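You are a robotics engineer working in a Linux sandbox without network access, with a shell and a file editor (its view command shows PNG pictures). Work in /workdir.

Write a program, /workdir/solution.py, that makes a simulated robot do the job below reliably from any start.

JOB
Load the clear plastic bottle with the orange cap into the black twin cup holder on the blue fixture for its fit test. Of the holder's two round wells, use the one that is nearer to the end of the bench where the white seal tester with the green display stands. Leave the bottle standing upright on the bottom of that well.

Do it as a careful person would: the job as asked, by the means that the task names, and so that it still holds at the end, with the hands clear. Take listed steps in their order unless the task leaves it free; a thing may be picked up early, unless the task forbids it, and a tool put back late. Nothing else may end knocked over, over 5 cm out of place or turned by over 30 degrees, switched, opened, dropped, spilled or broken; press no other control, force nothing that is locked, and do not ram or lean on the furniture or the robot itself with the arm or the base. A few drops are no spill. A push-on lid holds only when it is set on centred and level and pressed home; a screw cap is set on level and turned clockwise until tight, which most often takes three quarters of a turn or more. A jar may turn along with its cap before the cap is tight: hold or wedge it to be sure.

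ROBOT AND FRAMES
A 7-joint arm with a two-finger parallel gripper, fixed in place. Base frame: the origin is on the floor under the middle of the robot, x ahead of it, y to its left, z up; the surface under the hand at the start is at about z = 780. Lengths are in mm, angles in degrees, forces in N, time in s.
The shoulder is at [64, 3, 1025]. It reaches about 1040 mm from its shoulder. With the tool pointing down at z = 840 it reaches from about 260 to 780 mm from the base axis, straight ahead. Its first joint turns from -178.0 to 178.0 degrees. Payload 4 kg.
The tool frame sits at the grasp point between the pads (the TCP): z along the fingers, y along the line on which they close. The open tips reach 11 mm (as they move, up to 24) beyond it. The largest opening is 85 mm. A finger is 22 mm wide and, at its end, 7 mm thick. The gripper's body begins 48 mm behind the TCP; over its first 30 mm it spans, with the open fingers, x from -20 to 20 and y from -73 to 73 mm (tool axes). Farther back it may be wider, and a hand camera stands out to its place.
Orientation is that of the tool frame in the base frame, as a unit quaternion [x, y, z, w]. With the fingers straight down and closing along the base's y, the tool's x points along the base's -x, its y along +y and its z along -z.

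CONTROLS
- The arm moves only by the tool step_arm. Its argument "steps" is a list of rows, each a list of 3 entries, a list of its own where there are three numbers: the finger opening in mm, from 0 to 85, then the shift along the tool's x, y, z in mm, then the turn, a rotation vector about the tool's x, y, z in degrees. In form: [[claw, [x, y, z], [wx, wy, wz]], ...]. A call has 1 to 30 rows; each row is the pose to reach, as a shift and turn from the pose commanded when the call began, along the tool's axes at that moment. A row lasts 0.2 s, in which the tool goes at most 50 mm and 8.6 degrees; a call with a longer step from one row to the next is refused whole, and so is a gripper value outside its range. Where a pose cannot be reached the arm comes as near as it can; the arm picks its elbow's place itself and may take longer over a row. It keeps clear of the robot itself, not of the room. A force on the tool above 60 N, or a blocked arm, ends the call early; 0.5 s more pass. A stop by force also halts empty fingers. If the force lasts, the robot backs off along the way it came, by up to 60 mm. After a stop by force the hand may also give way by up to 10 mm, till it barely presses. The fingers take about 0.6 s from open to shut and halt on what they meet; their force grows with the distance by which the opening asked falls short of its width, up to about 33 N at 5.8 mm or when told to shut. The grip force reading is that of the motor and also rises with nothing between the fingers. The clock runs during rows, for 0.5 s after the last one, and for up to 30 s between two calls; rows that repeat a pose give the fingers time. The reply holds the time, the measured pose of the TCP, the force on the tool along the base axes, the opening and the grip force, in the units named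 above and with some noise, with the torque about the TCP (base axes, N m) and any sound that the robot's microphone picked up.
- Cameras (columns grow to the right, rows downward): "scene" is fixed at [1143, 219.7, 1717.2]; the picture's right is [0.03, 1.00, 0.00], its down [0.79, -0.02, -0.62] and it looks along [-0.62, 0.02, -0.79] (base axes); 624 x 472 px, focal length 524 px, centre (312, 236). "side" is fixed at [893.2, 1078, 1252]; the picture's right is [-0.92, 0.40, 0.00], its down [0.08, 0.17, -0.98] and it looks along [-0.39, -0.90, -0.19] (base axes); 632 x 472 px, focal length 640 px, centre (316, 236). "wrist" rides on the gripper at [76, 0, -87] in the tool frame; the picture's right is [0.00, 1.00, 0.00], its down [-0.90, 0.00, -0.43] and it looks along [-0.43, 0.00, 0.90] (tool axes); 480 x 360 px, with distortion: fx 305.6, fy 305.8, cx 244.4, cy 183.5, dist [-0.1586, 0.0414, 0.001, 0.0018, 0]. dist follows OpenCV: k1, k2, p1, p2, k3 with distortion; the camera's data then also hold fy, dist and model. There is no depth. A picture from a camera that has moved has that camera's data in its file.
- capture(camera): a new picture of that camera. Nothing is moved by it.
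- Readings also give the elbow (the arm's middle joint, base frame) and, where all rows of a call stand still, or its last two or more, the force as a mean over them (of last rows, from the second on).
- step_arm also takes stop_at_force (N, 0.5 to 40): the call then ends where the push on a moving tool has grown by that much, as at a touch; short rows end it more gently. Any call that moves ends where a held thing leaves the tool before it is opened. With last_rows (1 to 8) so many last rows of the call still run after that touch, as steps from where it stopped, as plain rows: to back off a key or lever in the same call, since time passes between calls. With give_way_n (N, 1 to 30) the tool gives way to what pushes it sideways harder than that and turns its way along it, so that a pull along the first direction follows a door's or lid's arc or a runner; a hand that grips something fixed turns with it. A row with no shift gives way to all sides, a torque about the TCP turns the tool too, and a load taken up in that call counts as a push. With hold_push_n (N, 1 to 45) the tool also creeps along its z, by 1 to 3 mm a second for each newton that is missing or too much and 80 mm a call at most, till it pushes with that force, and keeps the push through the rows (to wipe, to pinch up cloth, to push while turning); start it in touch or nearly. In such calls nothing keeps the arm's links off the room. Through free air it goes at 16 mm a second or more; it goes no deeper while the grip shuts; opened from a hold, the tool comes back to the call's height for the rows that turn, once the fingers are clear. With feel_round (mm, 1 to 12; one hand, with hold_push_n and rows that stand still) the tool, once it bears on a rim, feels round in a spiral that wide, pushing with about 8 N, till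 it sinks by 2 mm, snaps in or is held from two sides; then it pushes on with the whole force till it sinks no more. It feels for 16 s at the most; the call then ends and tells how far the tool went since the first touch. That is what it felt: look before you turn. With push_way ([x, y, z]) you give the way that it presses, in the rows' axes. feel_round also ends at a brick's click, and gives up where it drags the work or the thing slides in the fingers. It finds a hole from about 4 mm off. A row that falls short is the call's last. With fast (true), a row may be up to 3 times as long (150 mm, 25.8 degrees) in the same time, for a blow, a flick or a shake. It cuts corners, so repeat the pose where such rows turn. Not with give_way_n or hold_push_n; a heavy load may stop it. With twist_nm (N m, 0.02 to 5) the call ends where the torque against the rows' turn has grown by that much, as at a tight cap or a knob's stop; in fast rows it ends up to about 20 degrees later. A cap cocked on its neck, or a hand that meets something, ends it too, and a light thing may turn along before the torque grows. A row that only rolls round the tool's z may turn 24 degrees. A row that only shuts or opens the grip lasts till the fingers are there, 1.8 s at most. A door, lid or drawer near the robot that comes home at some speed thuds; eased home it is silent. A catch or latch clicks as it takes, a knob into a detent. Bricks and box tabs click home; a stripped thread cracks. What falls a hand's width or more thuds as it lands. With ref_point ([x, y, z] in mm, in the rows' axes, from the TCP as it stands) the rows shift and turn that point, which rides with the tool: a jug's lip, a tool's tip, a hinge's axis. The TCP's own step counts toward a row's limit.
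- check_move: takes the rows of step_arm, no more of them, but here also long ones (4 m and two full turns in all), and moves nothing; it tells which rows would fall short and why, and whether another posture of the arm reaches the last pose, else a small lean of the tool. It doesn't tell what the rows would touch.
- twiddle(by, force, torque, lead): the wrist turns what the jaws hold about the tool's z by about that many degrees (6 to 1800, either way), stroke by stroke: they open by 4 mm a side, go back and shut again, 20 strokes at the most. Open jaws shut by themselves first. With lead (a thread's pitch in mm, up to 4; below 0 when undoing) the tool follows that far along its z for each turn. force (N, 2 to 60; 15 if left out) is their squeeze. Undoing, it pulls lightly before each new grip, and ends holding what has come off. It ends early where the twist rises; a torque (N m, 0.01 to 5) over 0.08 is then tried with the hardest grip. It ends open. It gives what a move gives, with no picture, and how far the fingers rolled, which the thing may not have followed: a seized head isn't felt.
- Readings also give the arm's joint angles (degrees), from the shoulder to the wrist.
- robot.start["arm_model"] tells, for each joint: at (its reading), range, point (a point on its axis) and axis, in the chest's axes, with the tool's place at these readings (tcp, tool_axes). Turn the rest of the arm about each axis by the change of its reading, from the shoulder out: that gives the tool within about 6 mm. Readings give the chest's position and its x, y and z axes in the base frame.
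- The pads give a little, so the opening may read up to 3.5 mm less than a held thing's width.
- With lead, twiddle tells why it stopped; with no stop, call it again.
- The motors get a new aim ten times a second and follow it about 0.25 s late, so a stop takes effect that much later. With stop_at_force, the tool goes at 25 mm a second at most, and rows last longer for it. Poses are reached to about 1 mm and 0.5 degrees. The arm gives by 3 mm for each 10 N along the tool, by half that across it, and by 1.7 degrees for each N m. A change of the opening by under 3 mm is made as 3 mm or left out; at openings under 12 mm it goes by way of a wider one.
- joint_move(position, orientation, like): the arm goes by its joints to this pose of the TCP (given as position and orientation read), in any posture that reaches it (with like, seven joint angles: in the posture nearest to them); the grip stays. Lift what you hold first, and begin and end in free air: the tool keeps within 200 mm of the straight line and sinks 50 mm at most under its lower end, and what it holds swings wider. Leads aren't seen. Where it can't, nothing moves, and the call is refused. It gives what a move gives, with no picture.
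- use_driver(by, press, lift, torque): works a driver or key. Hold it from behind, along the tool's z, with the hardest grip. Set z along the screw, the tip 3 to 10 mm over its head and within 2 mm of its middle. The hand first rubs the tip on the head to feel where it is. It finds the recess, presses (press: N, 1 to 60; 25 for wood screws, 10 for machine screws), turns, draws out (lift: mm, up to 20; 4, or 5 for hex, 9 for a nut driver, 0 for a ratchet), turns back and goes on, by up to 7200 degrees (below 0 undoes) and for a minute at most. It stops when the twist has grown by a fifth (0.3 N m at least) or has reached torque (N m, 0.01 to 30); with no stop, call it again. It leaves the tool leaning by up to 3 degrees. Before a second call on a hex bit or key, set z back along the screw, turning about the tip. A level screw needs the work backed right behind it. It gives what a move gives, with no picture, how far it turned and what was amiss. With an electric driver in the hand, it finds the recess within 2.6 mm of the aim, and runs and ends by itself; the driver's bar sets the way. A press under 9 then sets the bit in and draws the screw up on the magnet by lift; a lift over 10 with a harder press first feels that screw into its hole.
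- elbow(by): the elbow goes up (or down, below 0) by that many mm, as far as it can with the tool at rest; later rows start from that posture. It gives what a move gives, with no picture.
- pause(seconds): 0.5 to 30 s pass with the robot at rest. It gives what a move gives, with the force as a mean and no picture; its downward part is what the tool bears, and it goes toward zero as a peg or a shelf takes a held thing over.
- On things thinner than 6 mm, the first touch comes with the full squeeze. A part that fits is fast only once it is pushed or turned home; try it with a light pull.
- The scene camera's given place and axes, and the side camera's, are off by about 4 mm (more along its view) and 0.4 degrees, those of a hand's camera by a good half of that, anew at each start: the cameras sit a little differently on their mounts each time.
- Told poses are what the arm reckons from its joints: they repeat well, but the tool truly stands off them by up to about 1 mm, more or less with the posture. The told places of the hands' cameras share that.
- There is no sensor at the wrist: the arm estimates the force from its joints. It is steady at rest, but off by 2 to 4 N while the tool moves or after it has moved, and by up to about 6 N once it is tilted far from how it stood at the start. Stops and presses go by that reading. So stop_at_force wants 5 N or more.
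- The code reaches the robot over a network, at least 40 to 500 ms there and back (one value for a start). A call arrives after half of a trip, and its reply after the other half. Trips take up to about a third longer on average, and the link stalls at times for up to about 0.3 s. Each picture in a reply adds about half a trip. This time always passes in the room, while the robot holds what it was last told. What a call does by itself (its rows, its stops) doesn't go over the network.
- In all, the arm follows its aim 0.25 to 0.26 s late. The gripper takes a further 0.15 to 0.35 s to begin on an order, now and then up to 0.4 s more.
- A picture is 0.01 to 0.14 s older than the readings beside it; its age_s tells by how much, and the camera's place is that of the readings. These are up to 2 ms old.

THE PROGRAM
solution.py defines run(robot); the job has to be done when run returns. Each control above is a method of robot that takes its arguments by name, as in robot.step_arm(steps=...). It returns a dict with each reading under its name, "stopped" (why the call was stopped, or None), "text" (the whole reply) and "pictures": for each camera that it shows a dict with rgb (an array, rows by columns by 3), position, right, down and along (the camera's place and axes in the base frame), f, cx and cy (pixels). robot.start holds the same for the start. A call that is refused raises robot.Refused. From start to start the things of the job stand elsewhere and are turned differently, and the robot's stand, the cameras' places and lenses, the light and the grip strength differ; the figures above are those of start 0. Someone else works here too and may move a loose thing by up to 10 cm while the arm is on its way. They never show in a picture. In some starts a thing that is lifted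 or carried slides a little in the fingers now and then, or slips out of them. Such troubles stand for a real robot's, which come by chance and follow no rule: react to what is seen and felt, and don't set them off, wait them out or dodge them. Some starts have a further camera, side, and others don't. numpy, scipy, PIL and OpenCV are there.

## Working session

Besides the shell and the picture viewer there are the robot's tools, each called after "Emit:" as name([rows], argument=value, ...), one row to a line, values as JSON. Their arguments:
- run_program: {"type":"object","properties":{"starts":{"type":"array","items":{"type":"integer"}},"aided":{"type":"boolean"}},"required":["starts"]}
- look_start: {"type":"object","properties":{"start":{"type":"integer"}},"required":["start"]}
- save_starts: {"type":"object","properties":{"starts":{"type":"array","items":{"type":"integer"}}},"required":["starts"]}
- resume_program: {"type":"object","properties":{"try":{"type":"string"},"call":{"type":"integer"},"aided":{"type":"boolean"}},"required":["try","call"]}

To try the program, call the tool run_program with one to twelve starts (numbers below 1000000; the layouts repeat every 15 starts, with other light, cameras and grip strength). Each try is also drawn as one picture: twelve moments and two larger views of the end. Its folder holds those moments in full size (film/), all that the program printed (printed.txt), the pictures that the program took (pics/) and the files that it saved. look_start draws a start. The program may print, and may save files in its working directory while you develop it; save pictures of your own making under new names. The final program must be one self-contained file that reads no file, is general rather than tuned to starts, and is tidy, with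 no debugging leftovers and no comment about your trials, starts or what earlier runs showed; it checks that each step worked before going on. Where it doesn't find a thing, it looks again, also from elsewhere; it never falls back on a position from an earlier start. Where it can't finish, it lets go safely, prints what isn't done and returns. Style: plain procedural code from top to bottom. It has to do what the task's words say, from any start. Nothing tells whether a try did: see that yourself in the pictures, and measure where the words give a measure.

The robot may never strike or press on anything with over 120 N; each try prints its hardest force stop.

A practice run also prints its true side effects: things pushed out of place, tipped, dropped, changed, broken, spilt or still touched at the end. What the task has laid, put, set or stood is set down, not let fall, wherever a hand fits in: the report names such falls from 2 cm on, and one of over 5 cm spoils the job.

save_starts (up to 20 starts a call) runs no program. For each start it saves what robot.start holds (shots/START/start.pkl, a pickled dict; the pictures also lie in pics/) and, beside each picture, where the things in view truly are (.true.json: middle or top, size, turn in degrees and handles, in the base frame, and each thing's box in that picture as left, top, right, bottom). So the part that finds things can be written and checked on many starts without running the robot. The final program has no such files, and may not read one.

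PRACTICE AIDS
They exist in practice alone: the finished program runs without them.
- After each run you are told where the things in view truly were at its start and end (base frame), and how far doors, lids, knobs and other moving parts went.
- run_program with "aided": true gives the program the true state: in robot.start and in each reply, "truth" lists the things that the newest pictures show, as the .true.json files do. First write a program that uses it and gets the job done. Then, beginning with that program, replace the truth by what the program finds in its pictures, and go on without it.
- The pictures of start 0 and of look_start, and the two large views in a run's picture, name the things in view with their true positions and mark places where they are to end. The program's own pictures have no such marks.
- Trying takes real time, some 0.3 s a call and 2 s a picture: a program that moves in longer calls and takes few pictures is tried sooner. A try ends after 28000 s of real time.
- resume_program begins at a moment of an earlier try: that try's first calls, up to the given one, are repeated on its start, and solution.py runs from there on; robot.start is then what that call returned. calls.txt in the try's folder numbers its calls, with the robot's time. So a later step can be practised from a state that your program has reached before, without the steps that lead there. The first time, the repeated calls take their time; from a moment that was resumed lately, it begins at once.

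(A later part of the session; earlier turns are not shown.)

View /tmp/m_scene_0.png

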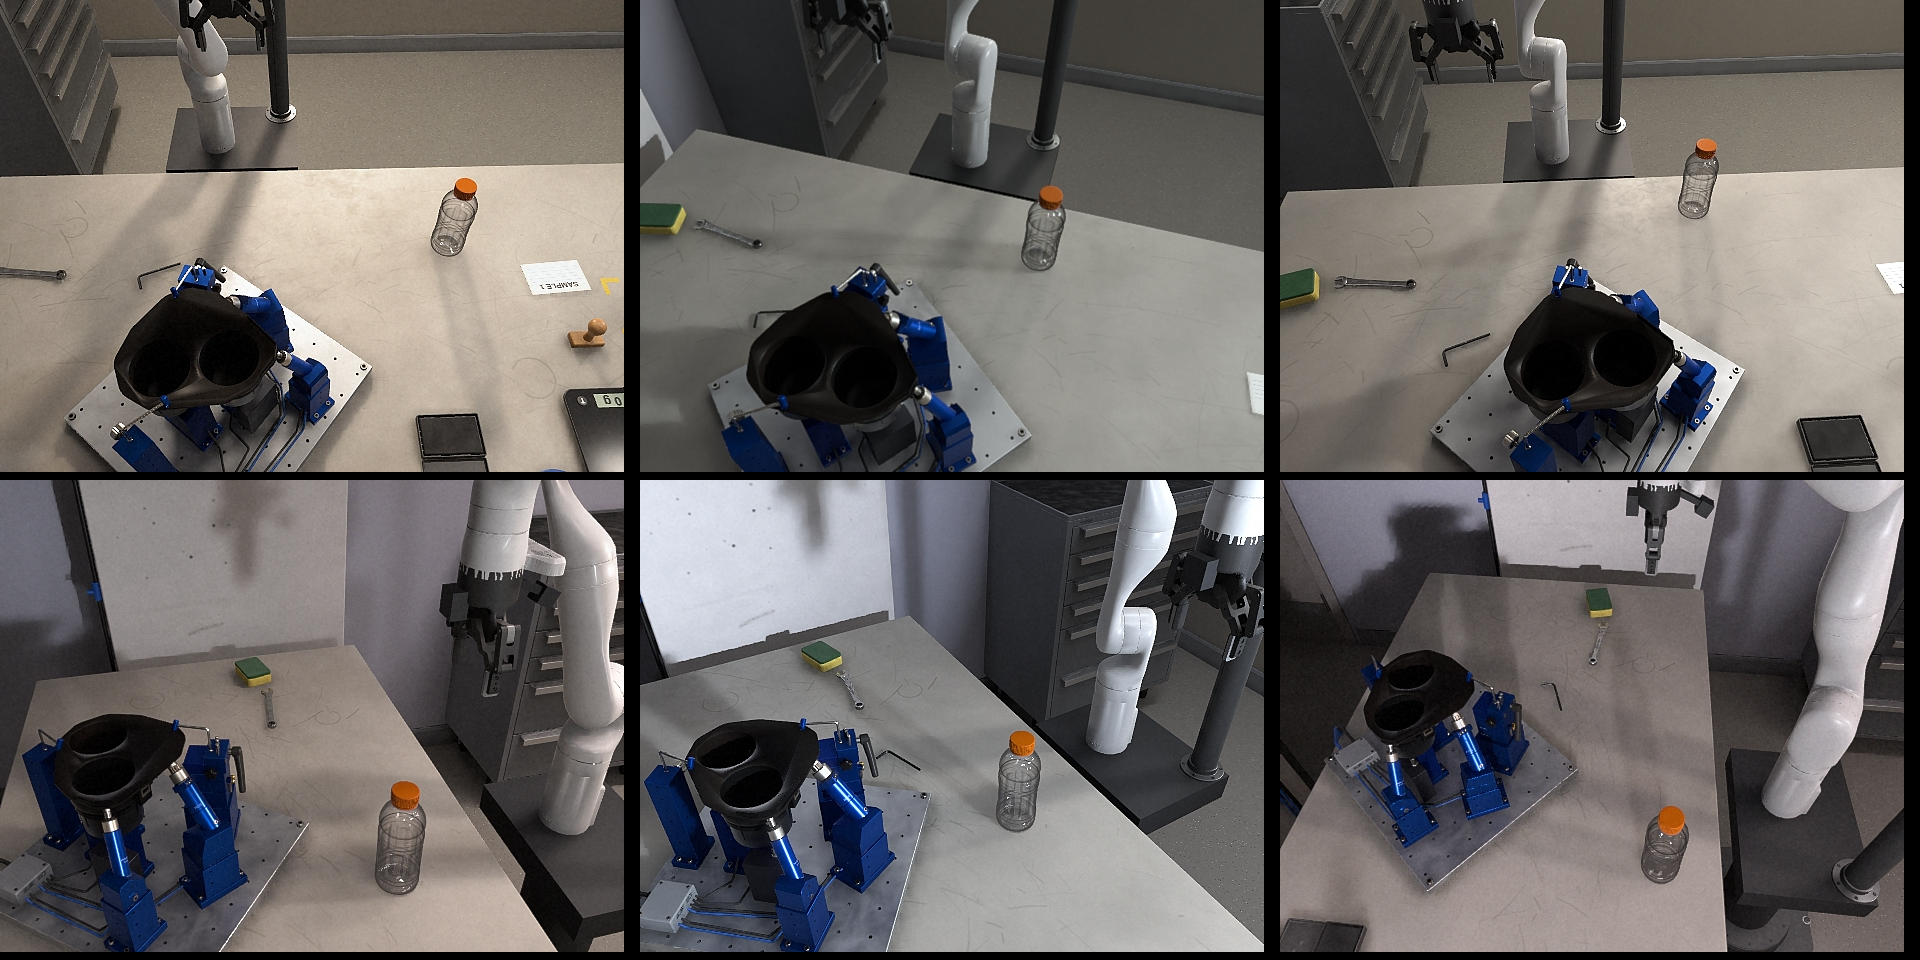

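View /tmp/m_scene_1.png

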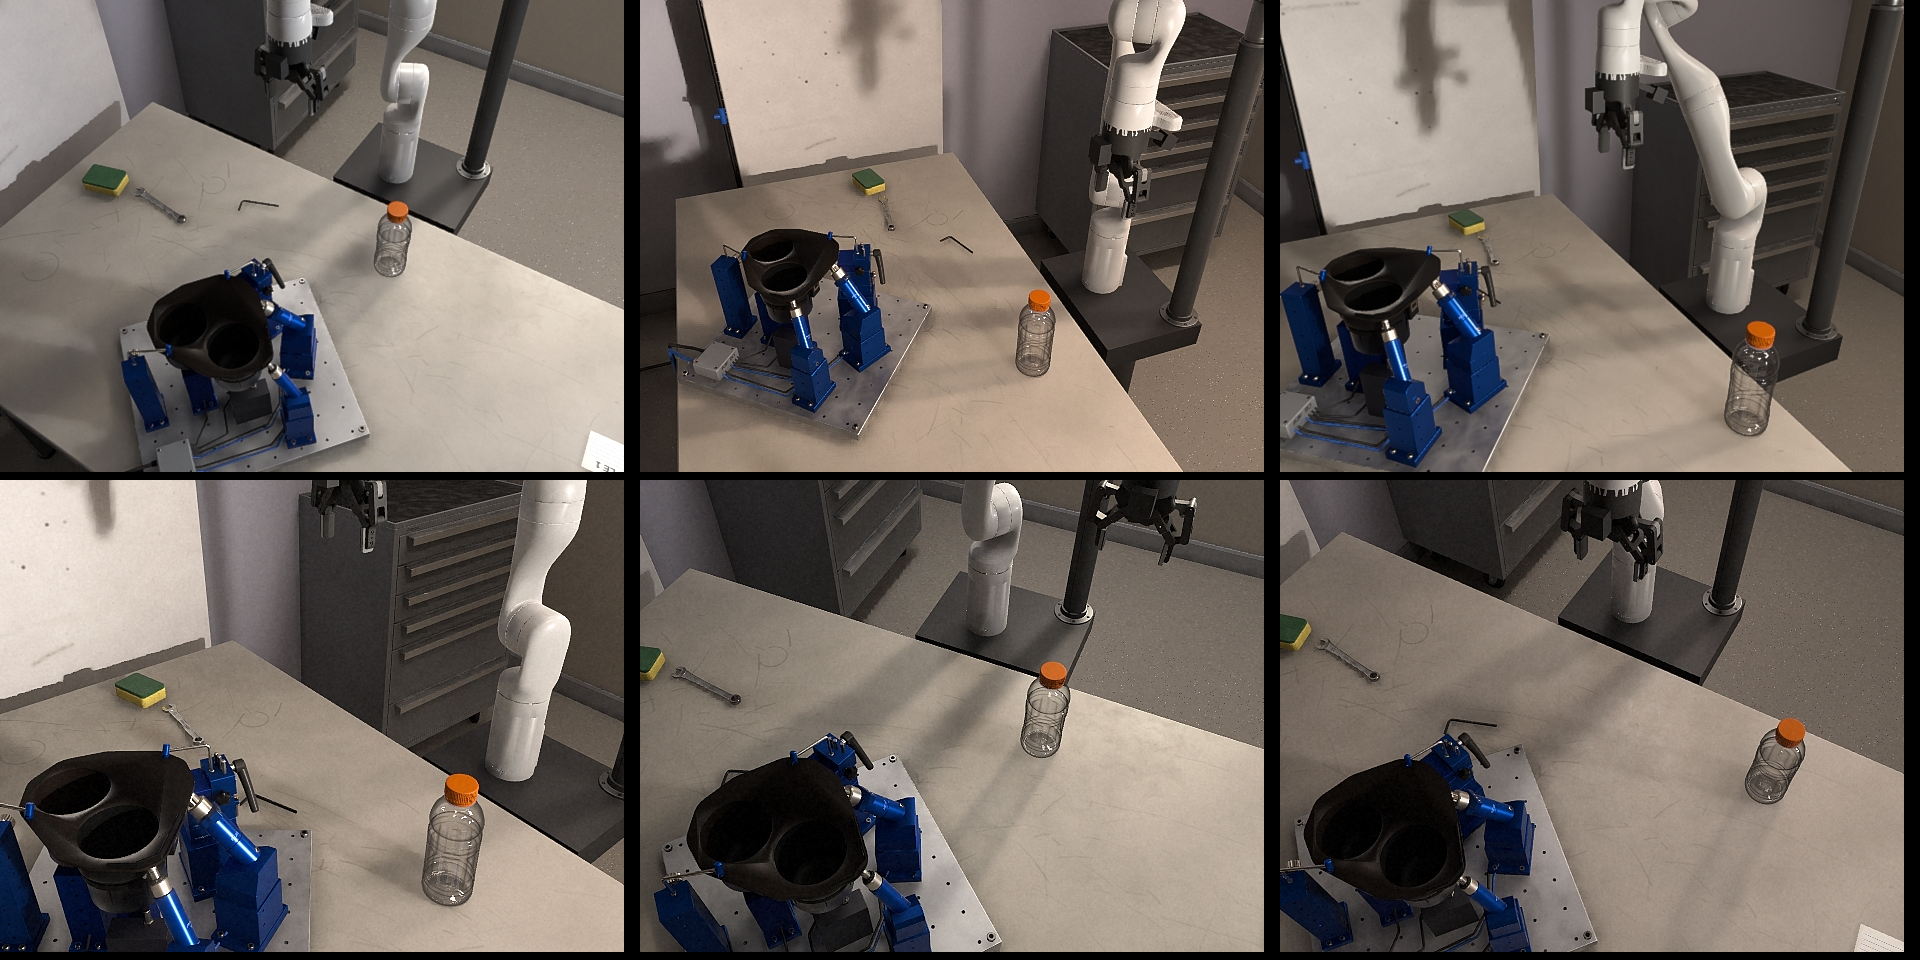

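View /tmp/m_side_0.png

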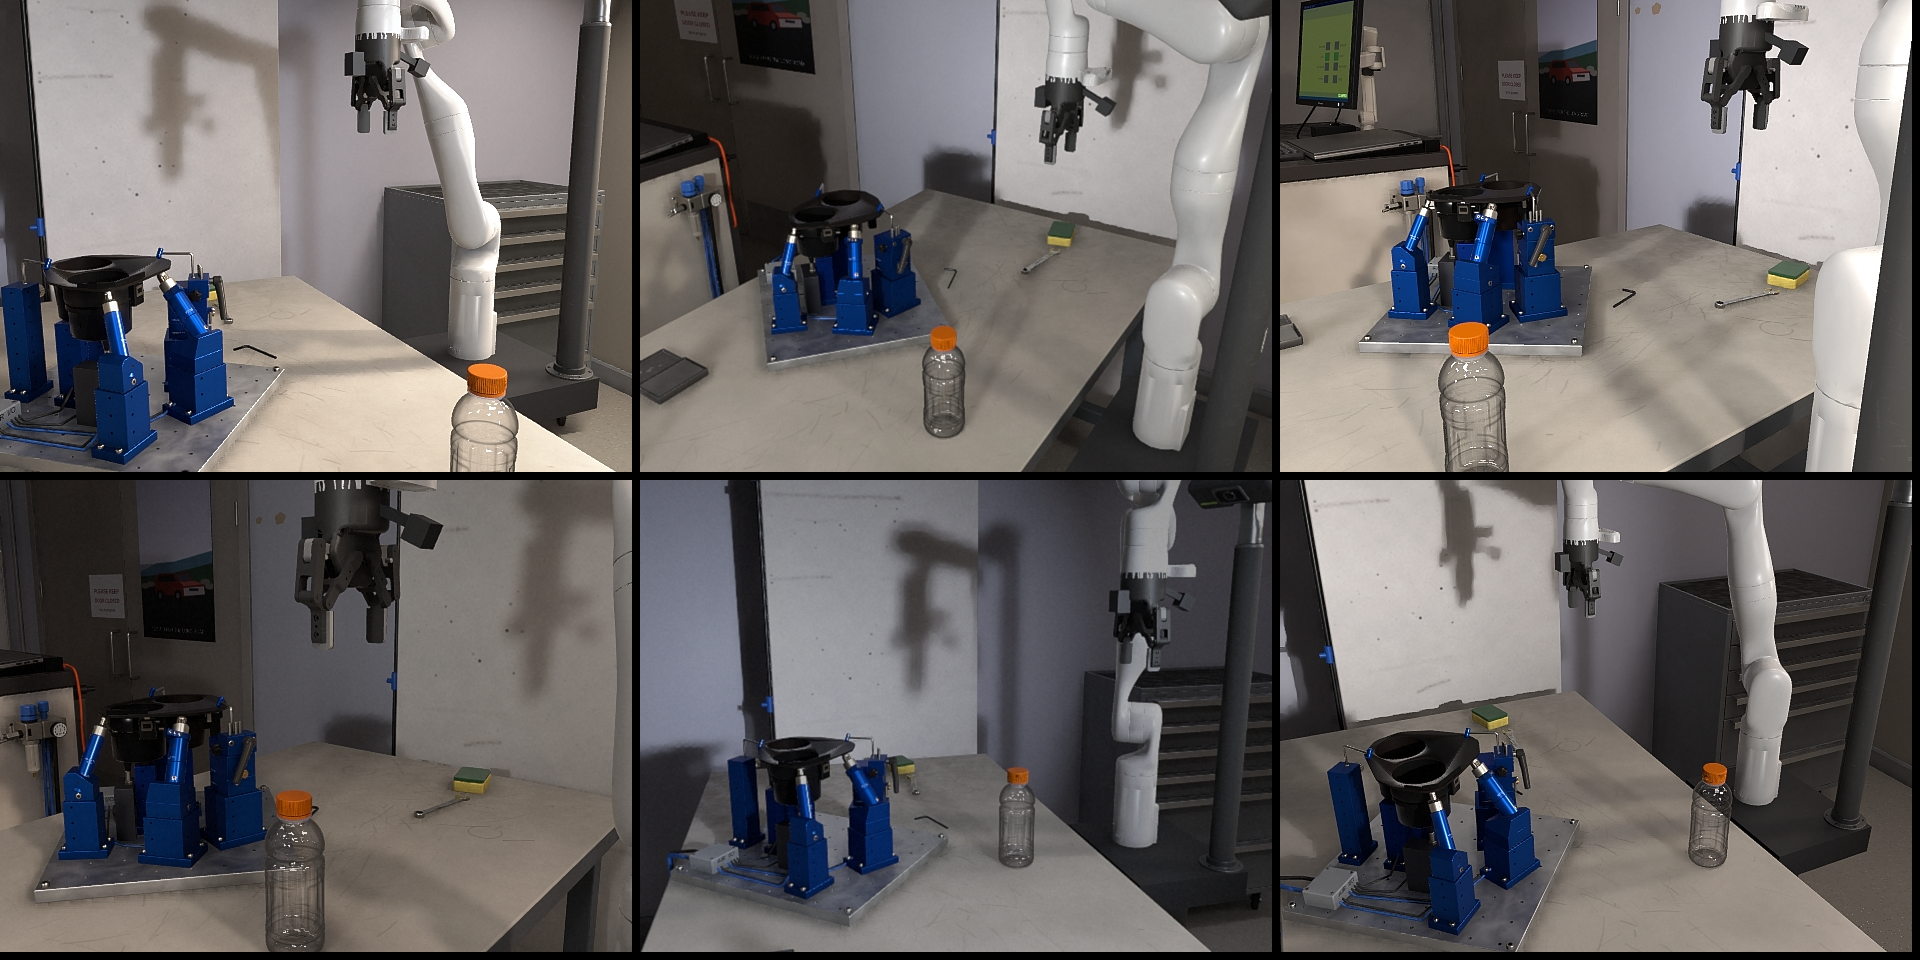

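View /tmp/m_side_2.png

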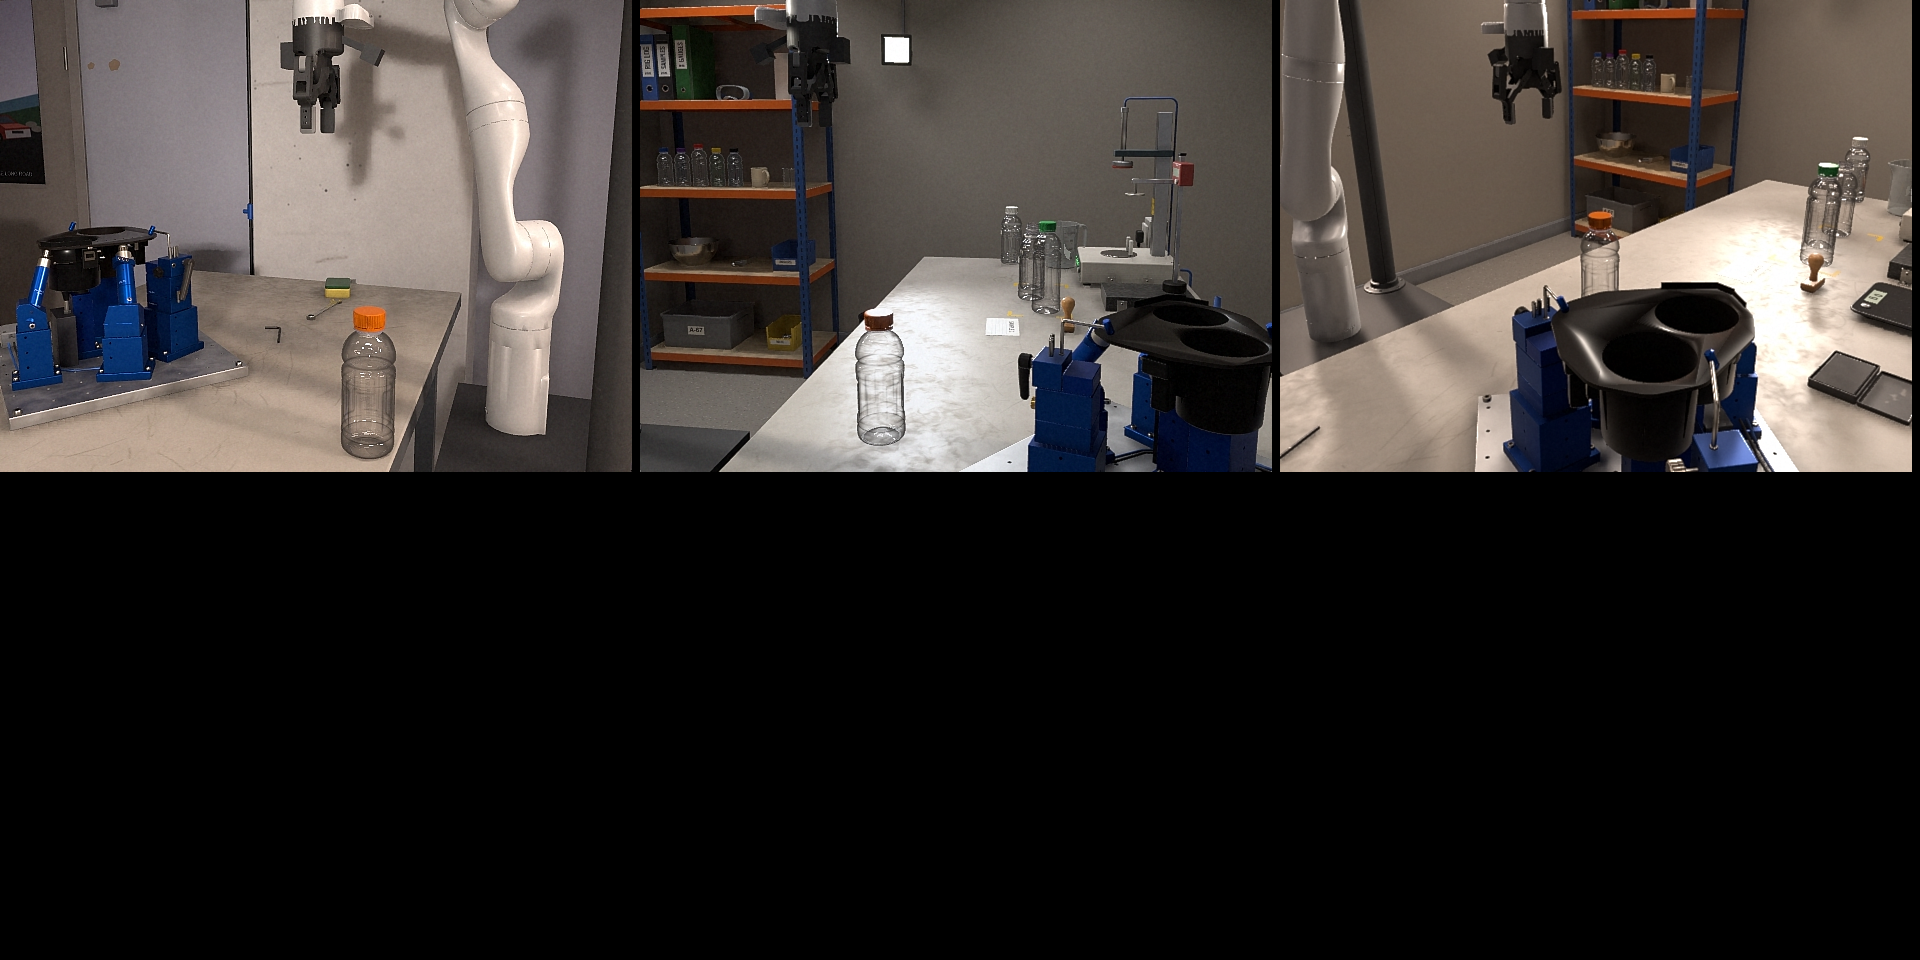

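```bash
cd /workdir; mkdir -p dev; python3 - <<'E'
from PIL import Image
a=Image.open('shots/13/pics/000_side.png').crop((340,80,600,340)).resize((900,900),Image.LANCZOS)
b=Image.open('shots/12/pics/000_side.png').crop((300,290,430,470)).resize((650,900),Image.LANCZOS)
c=Image.open('shots/3/pics/000_side.png').crop((270,0,470,190)).resize((600,570),Image.LANCZOS).point(lambda v:min(255,v*2))
W=Image.new('RGB',(2150,900));W.paste(a,(0,0));W.paste(b,(900,0));W.paste(c,(1550,0));W.save('/tmp/a.png')
E
cat > dev/kin.py <<'E'
import numpy as np
from scipy.spatial.transform import Rotation as Rot
class Arm:
    def __init__(s,start):
        m=start['arm_model']; s.at=np.array(m['at']); s.rng=np.array(m['range'])
        C=np.array(start['chest axes']).T; o=np.array(start['chest position'])
        s.pt=np.array(m['point'])@C.T+o; s.ax=np.array(m['axis'])@C.T; s.ax/=np.linalg.norm(s.ax,axis=1)[:,None]
        s.tcp=C@np.array(m['tcp'])+o; s.R=Rot.from_matrix(C@np.array(m['tool_axes']).T).as_matrix()
    def fk(s,q):
        R=np.eye(3);t=np.zeros(3);P=[];A=[]
        for i in range(7):
            p=R@s.pt[i]+t;a=R@s.ax[i];P.append(p);A.append(a)
            r=Rot.from_rotvec(a*np.radians(q[i]-s.at[i])).as_matrix()
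            R=r@R;t=r@(t-p)+p
        return R@s.tcp+t,R@s.R,np.array(P),np.array(A)
    def ik(s,p,R,q0,it=100):
        q=np.array(q0,float)
        for _ in range(it):
            t,Q,P,A=s.fk(q)
            e=np.r_[p-t,300*Rot.from_matrix(R@Q.T).as_rotvec()]
            if np.linalg.norm(e)<.3: return q
            J=np.vstack([np.cross(A,t-P).T,300*A.T])
            d=np.degrees(J.T@np.linalg.solve(J@J.T+400*np.eye(6),e))
            q=np.clip(q+d*min(1,15/np.abs(d).max()),s.rng[:,0],s.rng[:,1])
        return None
def tool(az,pitch,roll=0):
    a,p=np.radians([az,pitch])
    z=np.array([np.cos(a)*np.cos(p),np.sin(a)*np.cos(p),-np.sin(p)])
    x=np.array([np.cos(a)*np.sin(p),np.sin(a)*np.sin(p),np.cos(p)])
    return np.c_[x,np.cross(z,x),z]@Rot.from_euler('z',roll,degrees=True).as_matrix()
E
python3 - <<'E'
import sys,pickle;sys.path.insert(0,'/workdir/dev')
from kin import *
np.set_printoptions(precision=1,suppress=True,linewidth=160)
s=pickle.load(open('/workdir/shots/0/start.pkl','rb'));A=Arm(s)
for i in range(15):
    t=pickle.load(open(f'/workdir/shots/{i}/start.pkl','rb'))
    print(A.fk(t['joint angles'])[0]-t['position'])
print(A.fk(np.zeros(7)))
for p,az,pi in [((740,60,1160),0,45),((870,12,1230),0,25),((820,112,1120),8,25),((250,224,965),130,25),((250,224,965),-40,25),((456,544,965),50,25),((395,123,965),100,25),((395,123,965),70,25)]:
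    q=A.ik(np.array(p,float),tool(az,pi),[np.degrees(np.arctan2(p[1],p[0]))*1,30,0,80,0,-20,90])
    print(p,az,pi,q, None if q is None else A.fk(q)[2][[3,5]].ravel())
E
```

```text
[-0.   0.  -0.1]
[0.5 0.  0.1]
[0.4 0.3 0. ]
[-0.2 -0.2 -0.1]
[-0.7 -0.1 -0.5]
[ 0.1 -0.4  0.5]
[-0.   0.2  0. ]
[-0.3  0.3  0.5]
[0.4 0.  0.4]
[0.1 0.5 0.2]
[-0.2  0.3 -0. ]
[-0.2  0.1  0. ]
[-0.1  0.   0. ]
[0.2 0.5 0.1]
[-0.6 -0.2  0. ]
(array([  60.1,    1.3, 2069.5]), array([[-1., -0.,  0.],
       [ 0., -1., -0.],
       [ 0., -0.,  1.]]), array([[  60. ,   -0. ,  896.5],
       [  60. ,   -5.4, 1024.9],
       [  60. ,  -11.7, 1235.2],
       [  60. ,   -5.4, 1445.7],
       [  60. ,    1. , 1654.1],
       [  60.1,    1.2, 1760. ],
       [  60.1,    1.3, 1927.4]]), array([[ 0.,  0.,  1.],
       [ 0.,  1.,  0.],
       [ 0., -0., -1.],
       [ 0.,  1.,  0.],
       [-0., -0., -1.],
       [ 0.,  1.,  0.],
       [-0.,  0., -1.]]))
(740, 60, 1160) 0 45 [ 49.7  37.2  81.1  77.3 -58.8  54.8  31.8] [ 236.1  190.6 1356.3  521.1   59.9 1378.8]
(870, 12, 1230) 0 25 [ 25.3  35.5  48.3  64.9 -58.3  29.8  36.5] [ 287.4   99.3 1364.8  589.4   12.  1360.7]
(820, 112, 1120) 8 25 [  5.6  29.6  -4.5  87.1 -55.2  -2.8  56.6] [ 266.9   14.7 1391.   542.3   73.  1250.9]
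(250, 224, 965) 130 25 [-43.4  83.3 -95.6 118.8  22.2  58.8  71.4] [ 354.6 -295.6 1080.3  430.4    9.1 1095.7]
(250, 224, 965) -40 25 [  91.4   35.8   -2.8  113.8 -138.1  -88.3   20.5] [  59.4  246.  1366.3   35.   404.3 1095.8]
(456, 544, 965) 50 25 [ 39.8  37.7 -23.8 115.4 -22.1 -40.1  26.8] [ 259.9  158.6 1359.5  275.8  329.1 1095.8]
(395, 123, 965) 100 25 [-64.7  82.1 -93.  110.7  21.6  57.6  72.8] [ 227.1 -381.  1089.1  443.7 -153.3 1095.7]
(395, 123, 965) 70 25 [-78.3  79.3 -95.8 135.6  50.1  24.5  31.4] [ 131.4 -406.2 1109.4  299.  -140.6 1095.7]
```

View /tmp/a.png

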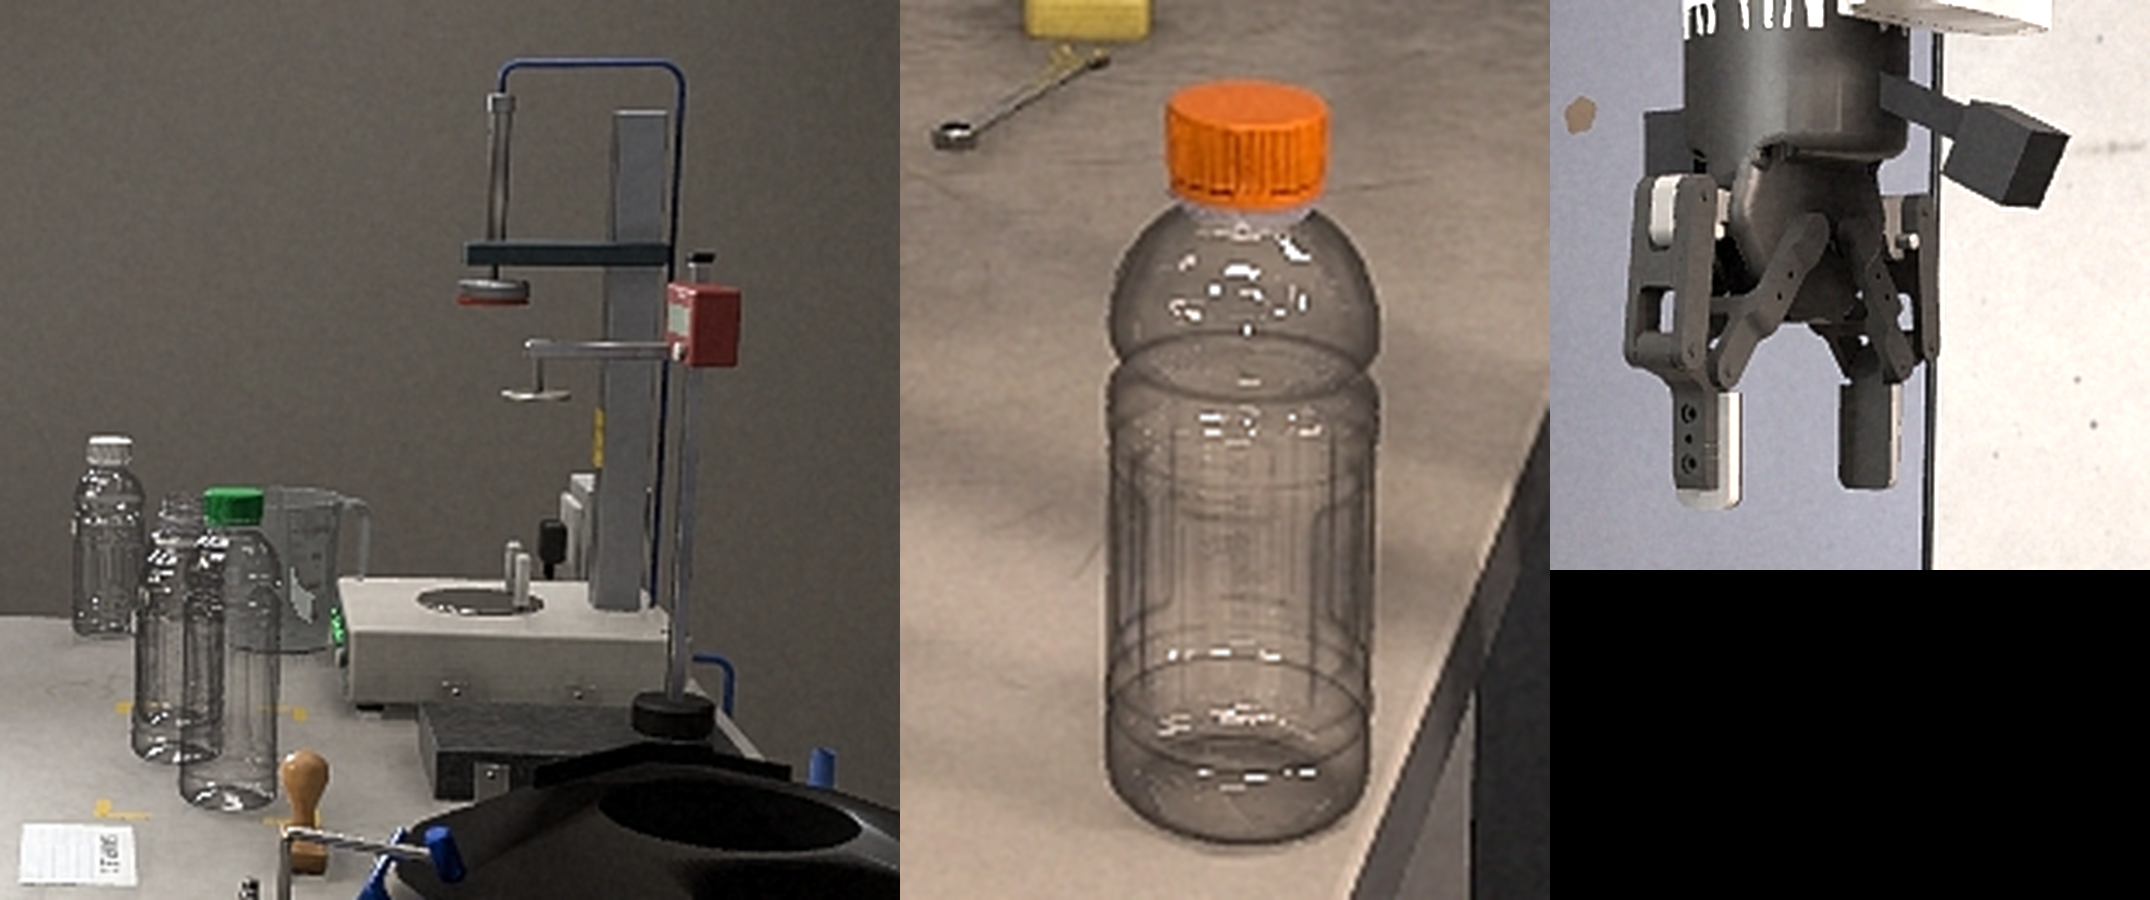

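```bash
cd /workdir; cat > dev/explore1.py <<'E'
import pickle
def run(robot):
    A=Arm(robot.start); q=np.array(robot.start['joint angles']); log=[]
    def go(p,az,pi,name):
        nonlocal q
        R=tool(az,pi); p=np.array(p,float)
        like=A.ik(p,R,[np.degrees(np.arctan2(p[1],p[0]-60)),10,0,80,0,30,0])
        if like is None: print('no ik',name); return
        try:
            r=robot.joint_move(position=p.tolist(),orientation=Rot.from_matrix(R).as_quat().tolist(),like=like.tolist())
        except robot.Refused as e:
            print('refused',name,e); return
        print(name,like.round(0),r['text'].replace('\n',' | '))
        c=robot.capture(camera='wrist'); log.append((name,c))
    go((560,60,1250),0,45,'a')
    go((740,60,1180),0,45,'b')
    go((780,60,1160),0,55,'c')
    go((720,160,1160),-15,40,'d')
    go((720,-40,1160),20,40,'e')
    go((660,60,1120),0,20,'f')
    go((800,100,1130),8,50,'g')
    go((700,250,1180),-30,40,'h')
    go((450,300,1250),70,0,'l1')
    go((300,550,1200),70,0,'l2')
    go((450,-300,1250),-70,0,'r1')
    pickle.dump(log,open('log.pkl','wb'))
E
cat dev/kin.py dev/explore1.py > solution.py
```

```text
(no output)
```

Emit:
run_program(starts=[0], aided=true)

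```text
start 0: the program ran to its end; ended at 71 s after 22 calls; force stops 0; side effects: none; picture: runs/002_start0/film.png
truly, at the start (base frame, mm): plastic bottle middle [456.0, 544.0, 875.0], turned -162.0 degrees; front cup well top [820.0, 112.0, 936.0], turned -129.0 degrees; clamp lever middle [624.0, 55.0, 954.0], turned to 0.0 degrees (shut 0.0, open 75.0); front hold-down finger middle [696.0, 30.0, 1019.0], turned to 0.0 degrees (shut 0.0, open 80.0); black star knob middle [669.0, 73.0, 960.0], turned to 0.0 degrees (shut 0.0, open 270.0); brass thumb screw middle [636.0, 47.0, 921.0], turned to 0.0 degrees (shut 0.0, open 360.0); front probe tip middle [725.0, 96.0, 1004.0], slid to 3.2 (shut 0.0, open 4.0)
truly, at the end (base frame, mm): plastic bottle middle [456.0, 544.0, 875.0], turned -162.0 degrees; front cup well top [820.0, 112.0, 936.0], turned -129.0 degrees
truly, parts that move: clamp lever turns from 0 (shut) to 75 (open) degrees: 0 at the start, 0 to 0 on the way, 0 at the end; front hold-down finger turns from 0 (shut) to 80 (open) degrees: 0 at the start, 0 to 0 on the way, 0 at the end; black star knob turns from 0 (shut) to 270 (open) degrees: 0 at the start, 0 to 0 on the way, 0 at the end; brass thumb screw turns from 0 (shut) to 360 (open) degrees: 0 at the start, 0 to 0 on the way, 0 at the end; front probe tip slides from 0 (shut) to 4 (open) mm: 3.2 at the start, 3.2 to 3.2 on the way, 3.2 at the end; left probe tip slides from 0 (shut) to 4 (open) mm: 3 at the start, 3 to 3 on the way, 3 at the end; rear hold-down finger turns from 0 (shut) to 80 (open) degrees: -0 at the start, -0 to -0 on the way, -0 at the end; rear steel lock screw turns from 0 (shut) to 180 (open) degrees: 0 at the start, 0 to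 0 on the way, 0 at the end
-7. -21.  -3.] time: 30.3 | position: [659.7, 60.3, 1120.1] | orientation: [0.819, -0.001, 0.574, 0.002] | force: [-1.6, 0.8, -2.0] | torque: [-0.22, -0.17, -0.14] | grip_width: 85.2 | grasp_force: 0.1 | joint angles: [40.7, 12.2, 35.2, 122.0, -9.5, -21.7, 0.2] | elbow: [133.9, 55.1, 1435.0] | chest position: [-0.0, 0.0, 1024.9] | chest axes: [[1.0, 0.0, 0.0], [0.0, 1.0, 0.0], [0.0, 0.0, 1.0]]
g [ 8. 34.  0. 58. -1. 49.  1.] time: 35.5 | position: [800.0, 99.5, 1130.0] | orientation: [0.937, 0.066, 0.343, -0.023] | force: [-1.5, 1.8, -1.0] | torque: [-0.21, -0.19, -0.16] | grip_width: 85.2 | grasp_force: 0.1 | joint angles: [8.2, 33.5, 1.5, 58.2, -1.6, 48.1, 1.4] | elbow: [291.1, 27.8, 1376.1] | chest position: [-0.0, 0.0, 1024.9] | chest axes: [[1.0, 0.0, 0.0], [0.0, 1.0, 0.0], [0.0, 0.0, 1.0]]
h [ 50.  38.  24.  49.  31.  72. -68.] time: 40.7 | position: [700.3, 249.8, 1179.6] | orientation: [0.876, -0.235, 0.408, 0.108] | force: [-1.1, 0.2, 0.9] | torque: [0.0, 0.2, 0.11] | grip_width: 85.2 | grasp_force: 0.2 | joint angles: [49.9, 38.0, 23.4, 49.6, 31.0, 72.2, -67.7] | elbow: [232.8, 195.9, 1355.1] | chest position: [-0.0, 0.0, 1024.9] | chest axes: [[1.0, 0.0, 0.0], [0.0, 1.0, 0.0], [0.0, 0.0, 1.0]]
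l1 [   3.    5.    2.  123. -104.   73.  130.] time: 52.4 | position: [449.7, 300.3, 1250.0] | orientation: [0.578, 0.407, 0.578, -0.407] | force: [-1.5, 3.3, -3.5] | torque: [0.4, -0.48, -0.34] | grip_width: 85.2 | grasp_force: 0.0 | joint angles: [9.2, 5.0, 8.1, 123.3, -103.8, 74.2, 130.0] | elbow: [98.1, 1.1, 1443.9] | chest position: [-0.0, 0.0, 1024.9] | chest axes: [[1.0, 0.0, 0.0], [0.0, 1.0, 0.0], [0.0, 0.0, 1.0]]
l2 [ 50.  12. -15. 127.   8. -49.  -2.] time: 61.6 | position: [299.7, 550.3, 1199.6] | orientation: [0.579, 0.406, 0.58, -0.404] | force: [-1.5, 0.1, -0.5] | torque: [0.04, -0.27, -0.2] | grip_width: 85.2 | grasp_force: 0.1 | joint angles: [50.9, 12.5, -13.6, 126.9, 7.7, -49.0, -1.9] | elbow: [121.2, 65.9, 1436.1] | chest position: [-0.0, 0.0, 1024.9] | chest axes: [[1.0, 0.0, 0.0], [0.0, 1.0, 0.0], [0.0, 0.0, 1.0]]
r1 [  -8.    5.   -6.  123.  104.   74. -130.] time: 70.0 | position: [449.9, -300.2, 1250.1] | orientation: [0.581, -0.404, 0.579, 0.405] | force: [-2.3, 0.1, 0.4] | torque: [-0.09, 0.07, 0.34] | grip_width: 85.2 | grasp_force: 0.1 | joint angles: [-6.5, 5.0, -4.7, 122.8, 104.0, 73.0, -129.6] | elbow: [95.0, -9.0, 1444.1] | chest position: [-0.0, 0.0, 1024.9] | chest axes: [[1.0, 0.0, 0.0], [0.0, 1.0, 0.0], [0.0, 0.0, 1.0]]
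```

```bash
cd /workdir; ls runs/002_start0 runs/002_start0/pics runs/002_start0/film; cat runs/002_start0/calls.txt | cut -c1-200; cut -c1-330 runs/002_start0/printed.txt; cat > dev/mont.py <<'E'
import sys
from PIL import Image
import numpy as np
def mont(files,out,cols=4,scale=1,gamma=1):
    ims=[Image.open(f).convert('RGB') if isinstance(f,str) else Image.fromarray(f) for f in files]
    w=int(max(i.width for i in ims)*scale);h=int(max(i.height for i in ims)*scale)
    W=Image.new('RGB',(w*cols,h*((len(ims)+cols-1)//cols)))
    for k,i in enumerate(ims):
        i=i.point(lambda v:int(255*(v/255)**gamma))
        W.paste(i.resize((int(i.width*scale),int(i.height*scale)),Image.LANCZOS),((k%cols)*w,(k//cols)*h))
    W.save(out)
if __name__=='__main__':
    mont(sys.argv[5:],sys.argv[1],int(sys.argv[2]),float(sys.argv[3]),float(sys.argv[4]))
E
python3 dev/mont.py /tmp/a.png 4 1 1 runs/002_start0/pics/*wrist.png
```

```text
runs/002_start0:
calls.txt
film
film.png
log.pkl
pics
printed.txt
solution.py

runs/002_start0/film:
00_0s.png
01_9s.png
02_14s.png
03_26s.png
04_31s.png
05_36s.png
06_36s.png
07_41s.png
08_52s.png
09_62s.png
10_70s.png
11_71s.png

runs/002_start0/pics:
000_scene.json
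000_scene.png
000_side.json
000_side.png
000_wrist.json
000_wrist.png
003_wrist.json
003_wrist.png
005_wrist.json
005_wrist.png
008_wrist.json
008_wrist.png
010_wrist.json
010_wrist.png
013_wrist.json
013_wrist.png
015_wrist.json
015_wrist.png
018_wrist.json
018_wrist.png
021_wrist.json
021_wrist.png
025_wrist.json
025_wrist.png
028_wrist.json
028_wrist.png
031_wrist.json
031_wrist.png
1 8.7 s joint_move
2 9.1 s capture
3 11.5 s joint_move
4 11.9 s capture
5 14.2 s joint_move
6 14.7 s capture
7 18.4 s joint_move
8 18.9 s capture
9 25.5 s joint_move
10 25.9 s capture
11 30.3 s joint_move
12 30.6 s capture
13 35.5 s joint_move
14 35.9 s capture
15 40.7 s joint_move
16 41.1 s capture
17 52.4 s joint_move
18 52.7 s capture
19 61.6 s joint_move
20 62.1 s capture
21 70.0 s joint_move
22 70.4 s capture
a [ 15.  -4.   3.  89.  11.  51. -16.] time: 8.7 | position: [559.6, 59.6, 1250.1] | orientation: [0.925, 0.0, 0.38, 0.0] | force: [-2.6, 0.6, 0.3] | torque: [-0.12, -0.09, -0.11] | grip_width: 85.2 | grasp_force: 0.0 | joint angles: [21.4, -3.8, 8.9, 89.1, 11.7, 51.1, -15.9] | elbow: [37.0, -15.0, 1445.0] | chest position: [-0.
b [  9.  21.   3.  72.   6.  42. -10.] time: 11.5 | position: [740.2, 59.7, 1180.3] | orientation: [0.924, 0.0, 0.383, 0.001] | force: [-2.7, -0.2, -0.4] | torque: [-0.04, -0.21, 0.04] | grip_width: 85.2 | grasp_force: 0.1 | joint angles: [10.1, 21.0, 4.4, 72.3, 5.0, 42.1, -9.0] | elbow: [210.0, 21.0, 1416.9] | chest position: [
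c [ 7. 34.  3. 49.  2. 62. -6.] time: 14.2 | position: [780.5, 60.3, 1160.1] | orientation: [0.954, -0.001, 0.3, -0.001] | force: [-1.5, 0.4, 1.5] | torque: [-0.05, 0.08, 0.0] | grip_width: 85.2 | grasp_force: 0.2 | joint angles: [7.6, 33.8, 3.2, 48.9, 1.5, 62.5, -5.9] | elbow: [293.0, 26.1, 1374.0] | chest position: [-0.0, 0.0,
d [ 39.  25.  20.  75.  31.  44. -54.] time: 18.4 | position: [720.4, 159.3, 1159.6] | orientation: [0.898, -0.119, 0.419, 0.057] | force: [-1.2, -0.2, 0.9] | torque: [-0.03, 0.09, 0.1] | grip_width: 85.2 | grasp_force: 0.0 | joint angles: [40.1, 24.9, 20.9, 75.0, 30.1, 44.3, -53.9] | elbow: [200.9, 111.0, 1405.1] | chest positi
e [-28.  21. -18.  81. -30.  39.  50.] time: 25.5 | position: [719.6, -40.1, 1159.8] | orientation: [0.892, 0.157, 0.417, -0.073] | force: [-1.9, 0.9, -2.2] | torque: [-0.07, -0.25, -0.16] | grip_width: 85.2 | grasp_force: 0.1 | joint angles: [-29.3, 21.6, -20.3, 80.7, -28.7, 38.5, 49.2] | elbow: [189.9, -79.9, 1416.9] | chest p
f [ 43.  12.  38. 122.  -7. -21.  -3.] time: 30.3 | position: [659.7, 60.3, 1120.1] | orientation: [0.819, -0.001, 0.574, 0.002] | force: [-1.6, 0.8, -2.0] | torque: [-0.22, -0.17, -0.14] | grip_width: 85.2 | grasp_force: 0.1 | joint angles: [40.7, 12.2, 35.2, 122.0, -9.5, -21.7, 0.2] | elbow: [133.9, 55.1, 1435.0] | chest posit
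g [ 8. 34.  0. 58. -1. 49.  1.] time: 35.5 | position: [800.0, 99.5, 1130.0] | orientation: [0.937, 0.066, 0.343, -0.023] | force: [-1.5, 1.8, -1.0] | torque: [-0.21, -0.19, -0.16] | grip_width: 85.2 | grasp_force: 0.1 | joint angles: [8.2, 33.5, 1.5, 58.2, -1.6, 48.1, 1.4] | elbow: [291.1, 27.8, 1376.1] | chest position: [-0.0,
h [ 50.  38.  24.  49.  31.  72. -68.] time: 40.7 | position: [700.3, 249.8, 1179.6] | orientation: [0.876, -0.235, 0.408, 0.108] | force: [-1.1, 0.2, 0.9] | torque: [0.0, 0.2, 0.11] | grip_width: 85.2 | grasp_force: 0.2 | joint angles: [49.9, 38.0, 23.4, 49.6, 31.0, 72.2, -67.7] | elbow: [232.8, 195.9, 1355.1] | chest position:
l1 [   3.    5.    2.  123. -104.   73.  130.] time: 52.4 | position: [449.7, 300.3, 1250.0] | orientation: [0.578, 0.407, 0.578, -0.407] | force: [-1.5, 3.3, -3.5] | torque: [0.4, -0.48, -0.34] | grip_width: 85.2 | grasp_force: 0.0 | joint angles: [9.2, 5.0, 8.1, 123.3, -103.8, 74.2, 130.0] | elbow: [98.1, 1.1, 1443.9] | chest 
l2 [ 50.  12. -15. 127.   8. -49.  -2.] time: 61.6 | position: [299.7, 550.3, 1199.6] | orientation: [0.579, 0.406, 0.58, -0.404] | force: [-1.5, 0.1, -0.5] | torque: [0.04, -0.27, -0.2] | grip_width: 85.2 | grasp_force: 0.1 | joint angles: [50.9, 12.5, -13.6, 126.9, 7.7, -49.0, -1.9] | elbow: [121.2, 65.9, 1436.1] | chest posit
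r1 [  -8.    5.   -6.  123.  104.   74. -130.] time: 70.0 | position: [449.9, -300.2, 1250.1] | orientation: [0.581, -0.404, 0.579, 0.405] | force: [-2.3, 0.1, 0.4] | torque: [-0.09, 0.07, 0.34] | grip_width: 85.2 | grasp_force: 0.1 | joint angles: [-6.5, 5.0, -4.7, 122.8, 104.0, 73.0, -129.6] | elbow: [95.0, -9.0, 1444.1] | che
```

View /tmp/a.png

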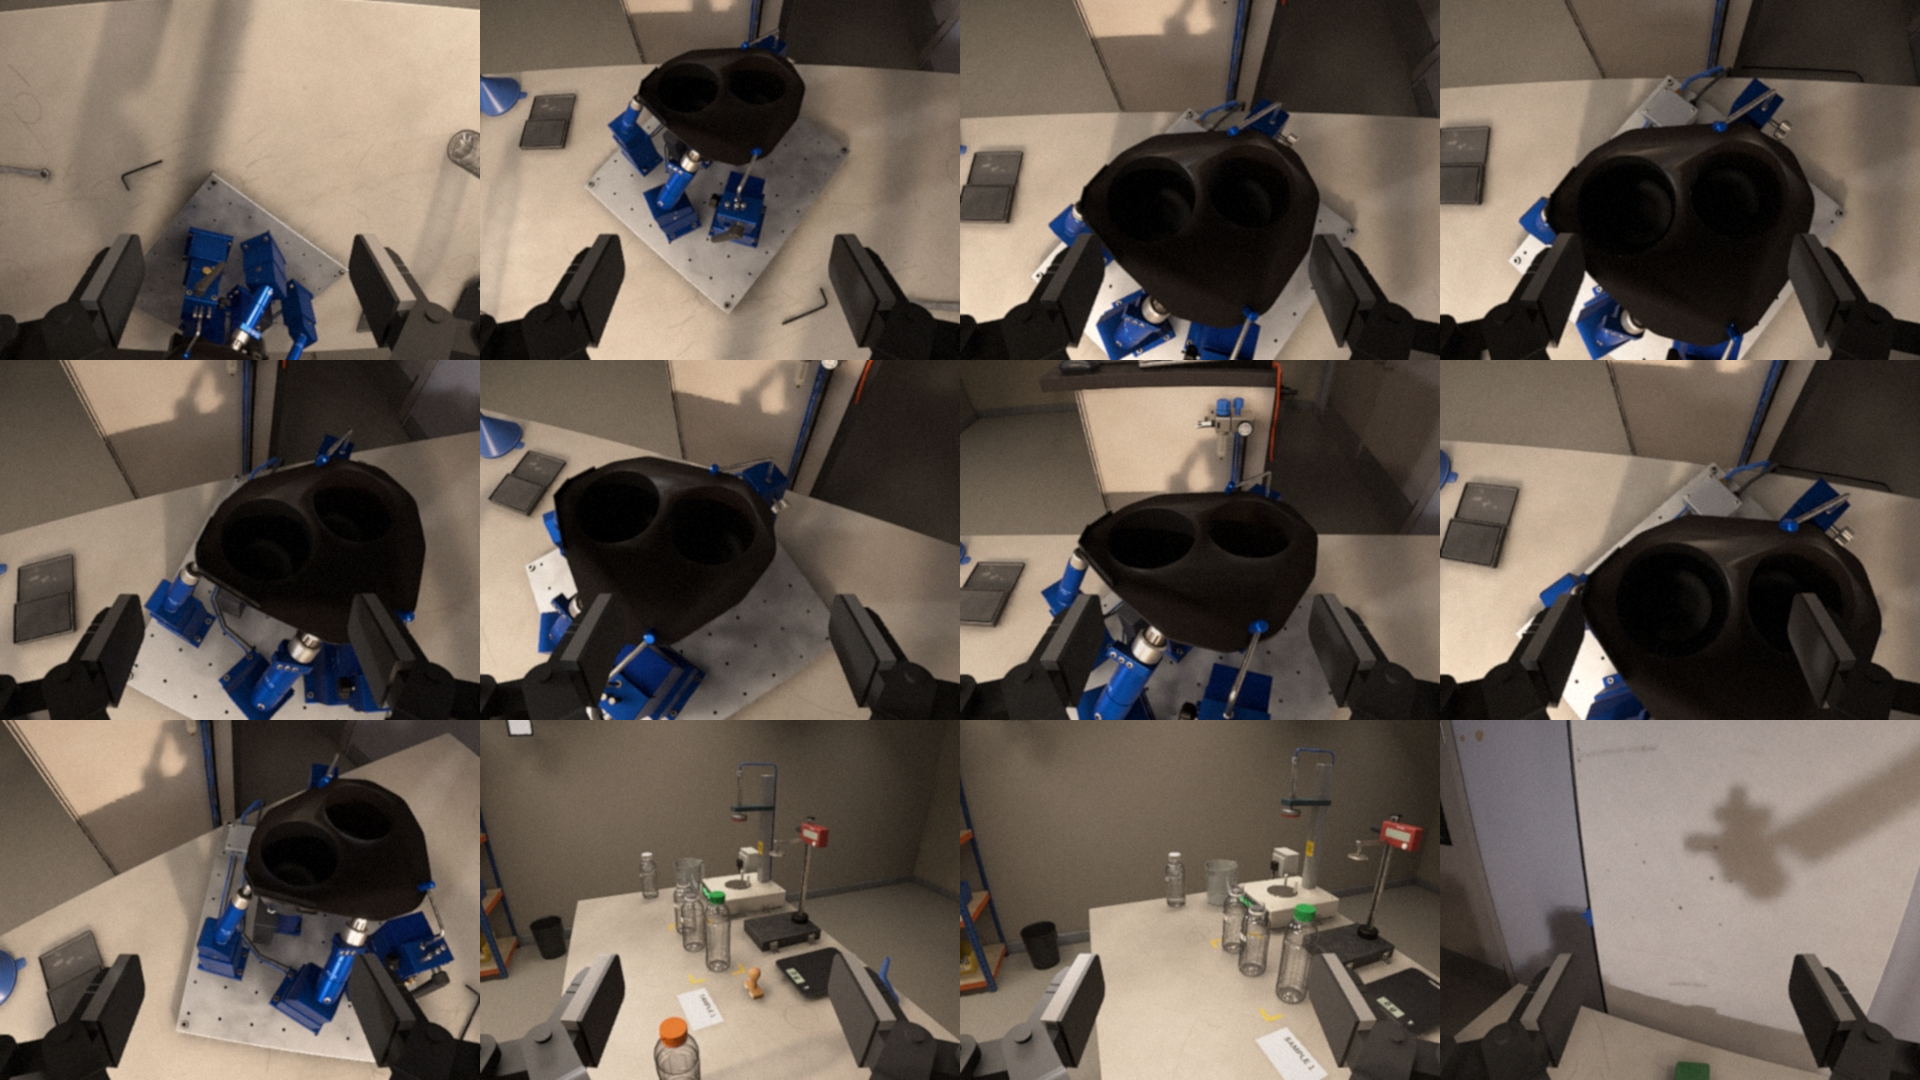

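```bash
cd /workdir; P=runs/002_start0/pics; python3 dev/mont.py /tmp/a.png 2 2 0.45 $P/005_wrist.png $P/008_wrist.png $P/015_wrist.png $P/018_wrist.png; python3 dev/mont.py /tmp/b.png 2 2 1 $P/025_wrist.png $P/028_wrist.png
```

```text
(no output)
```

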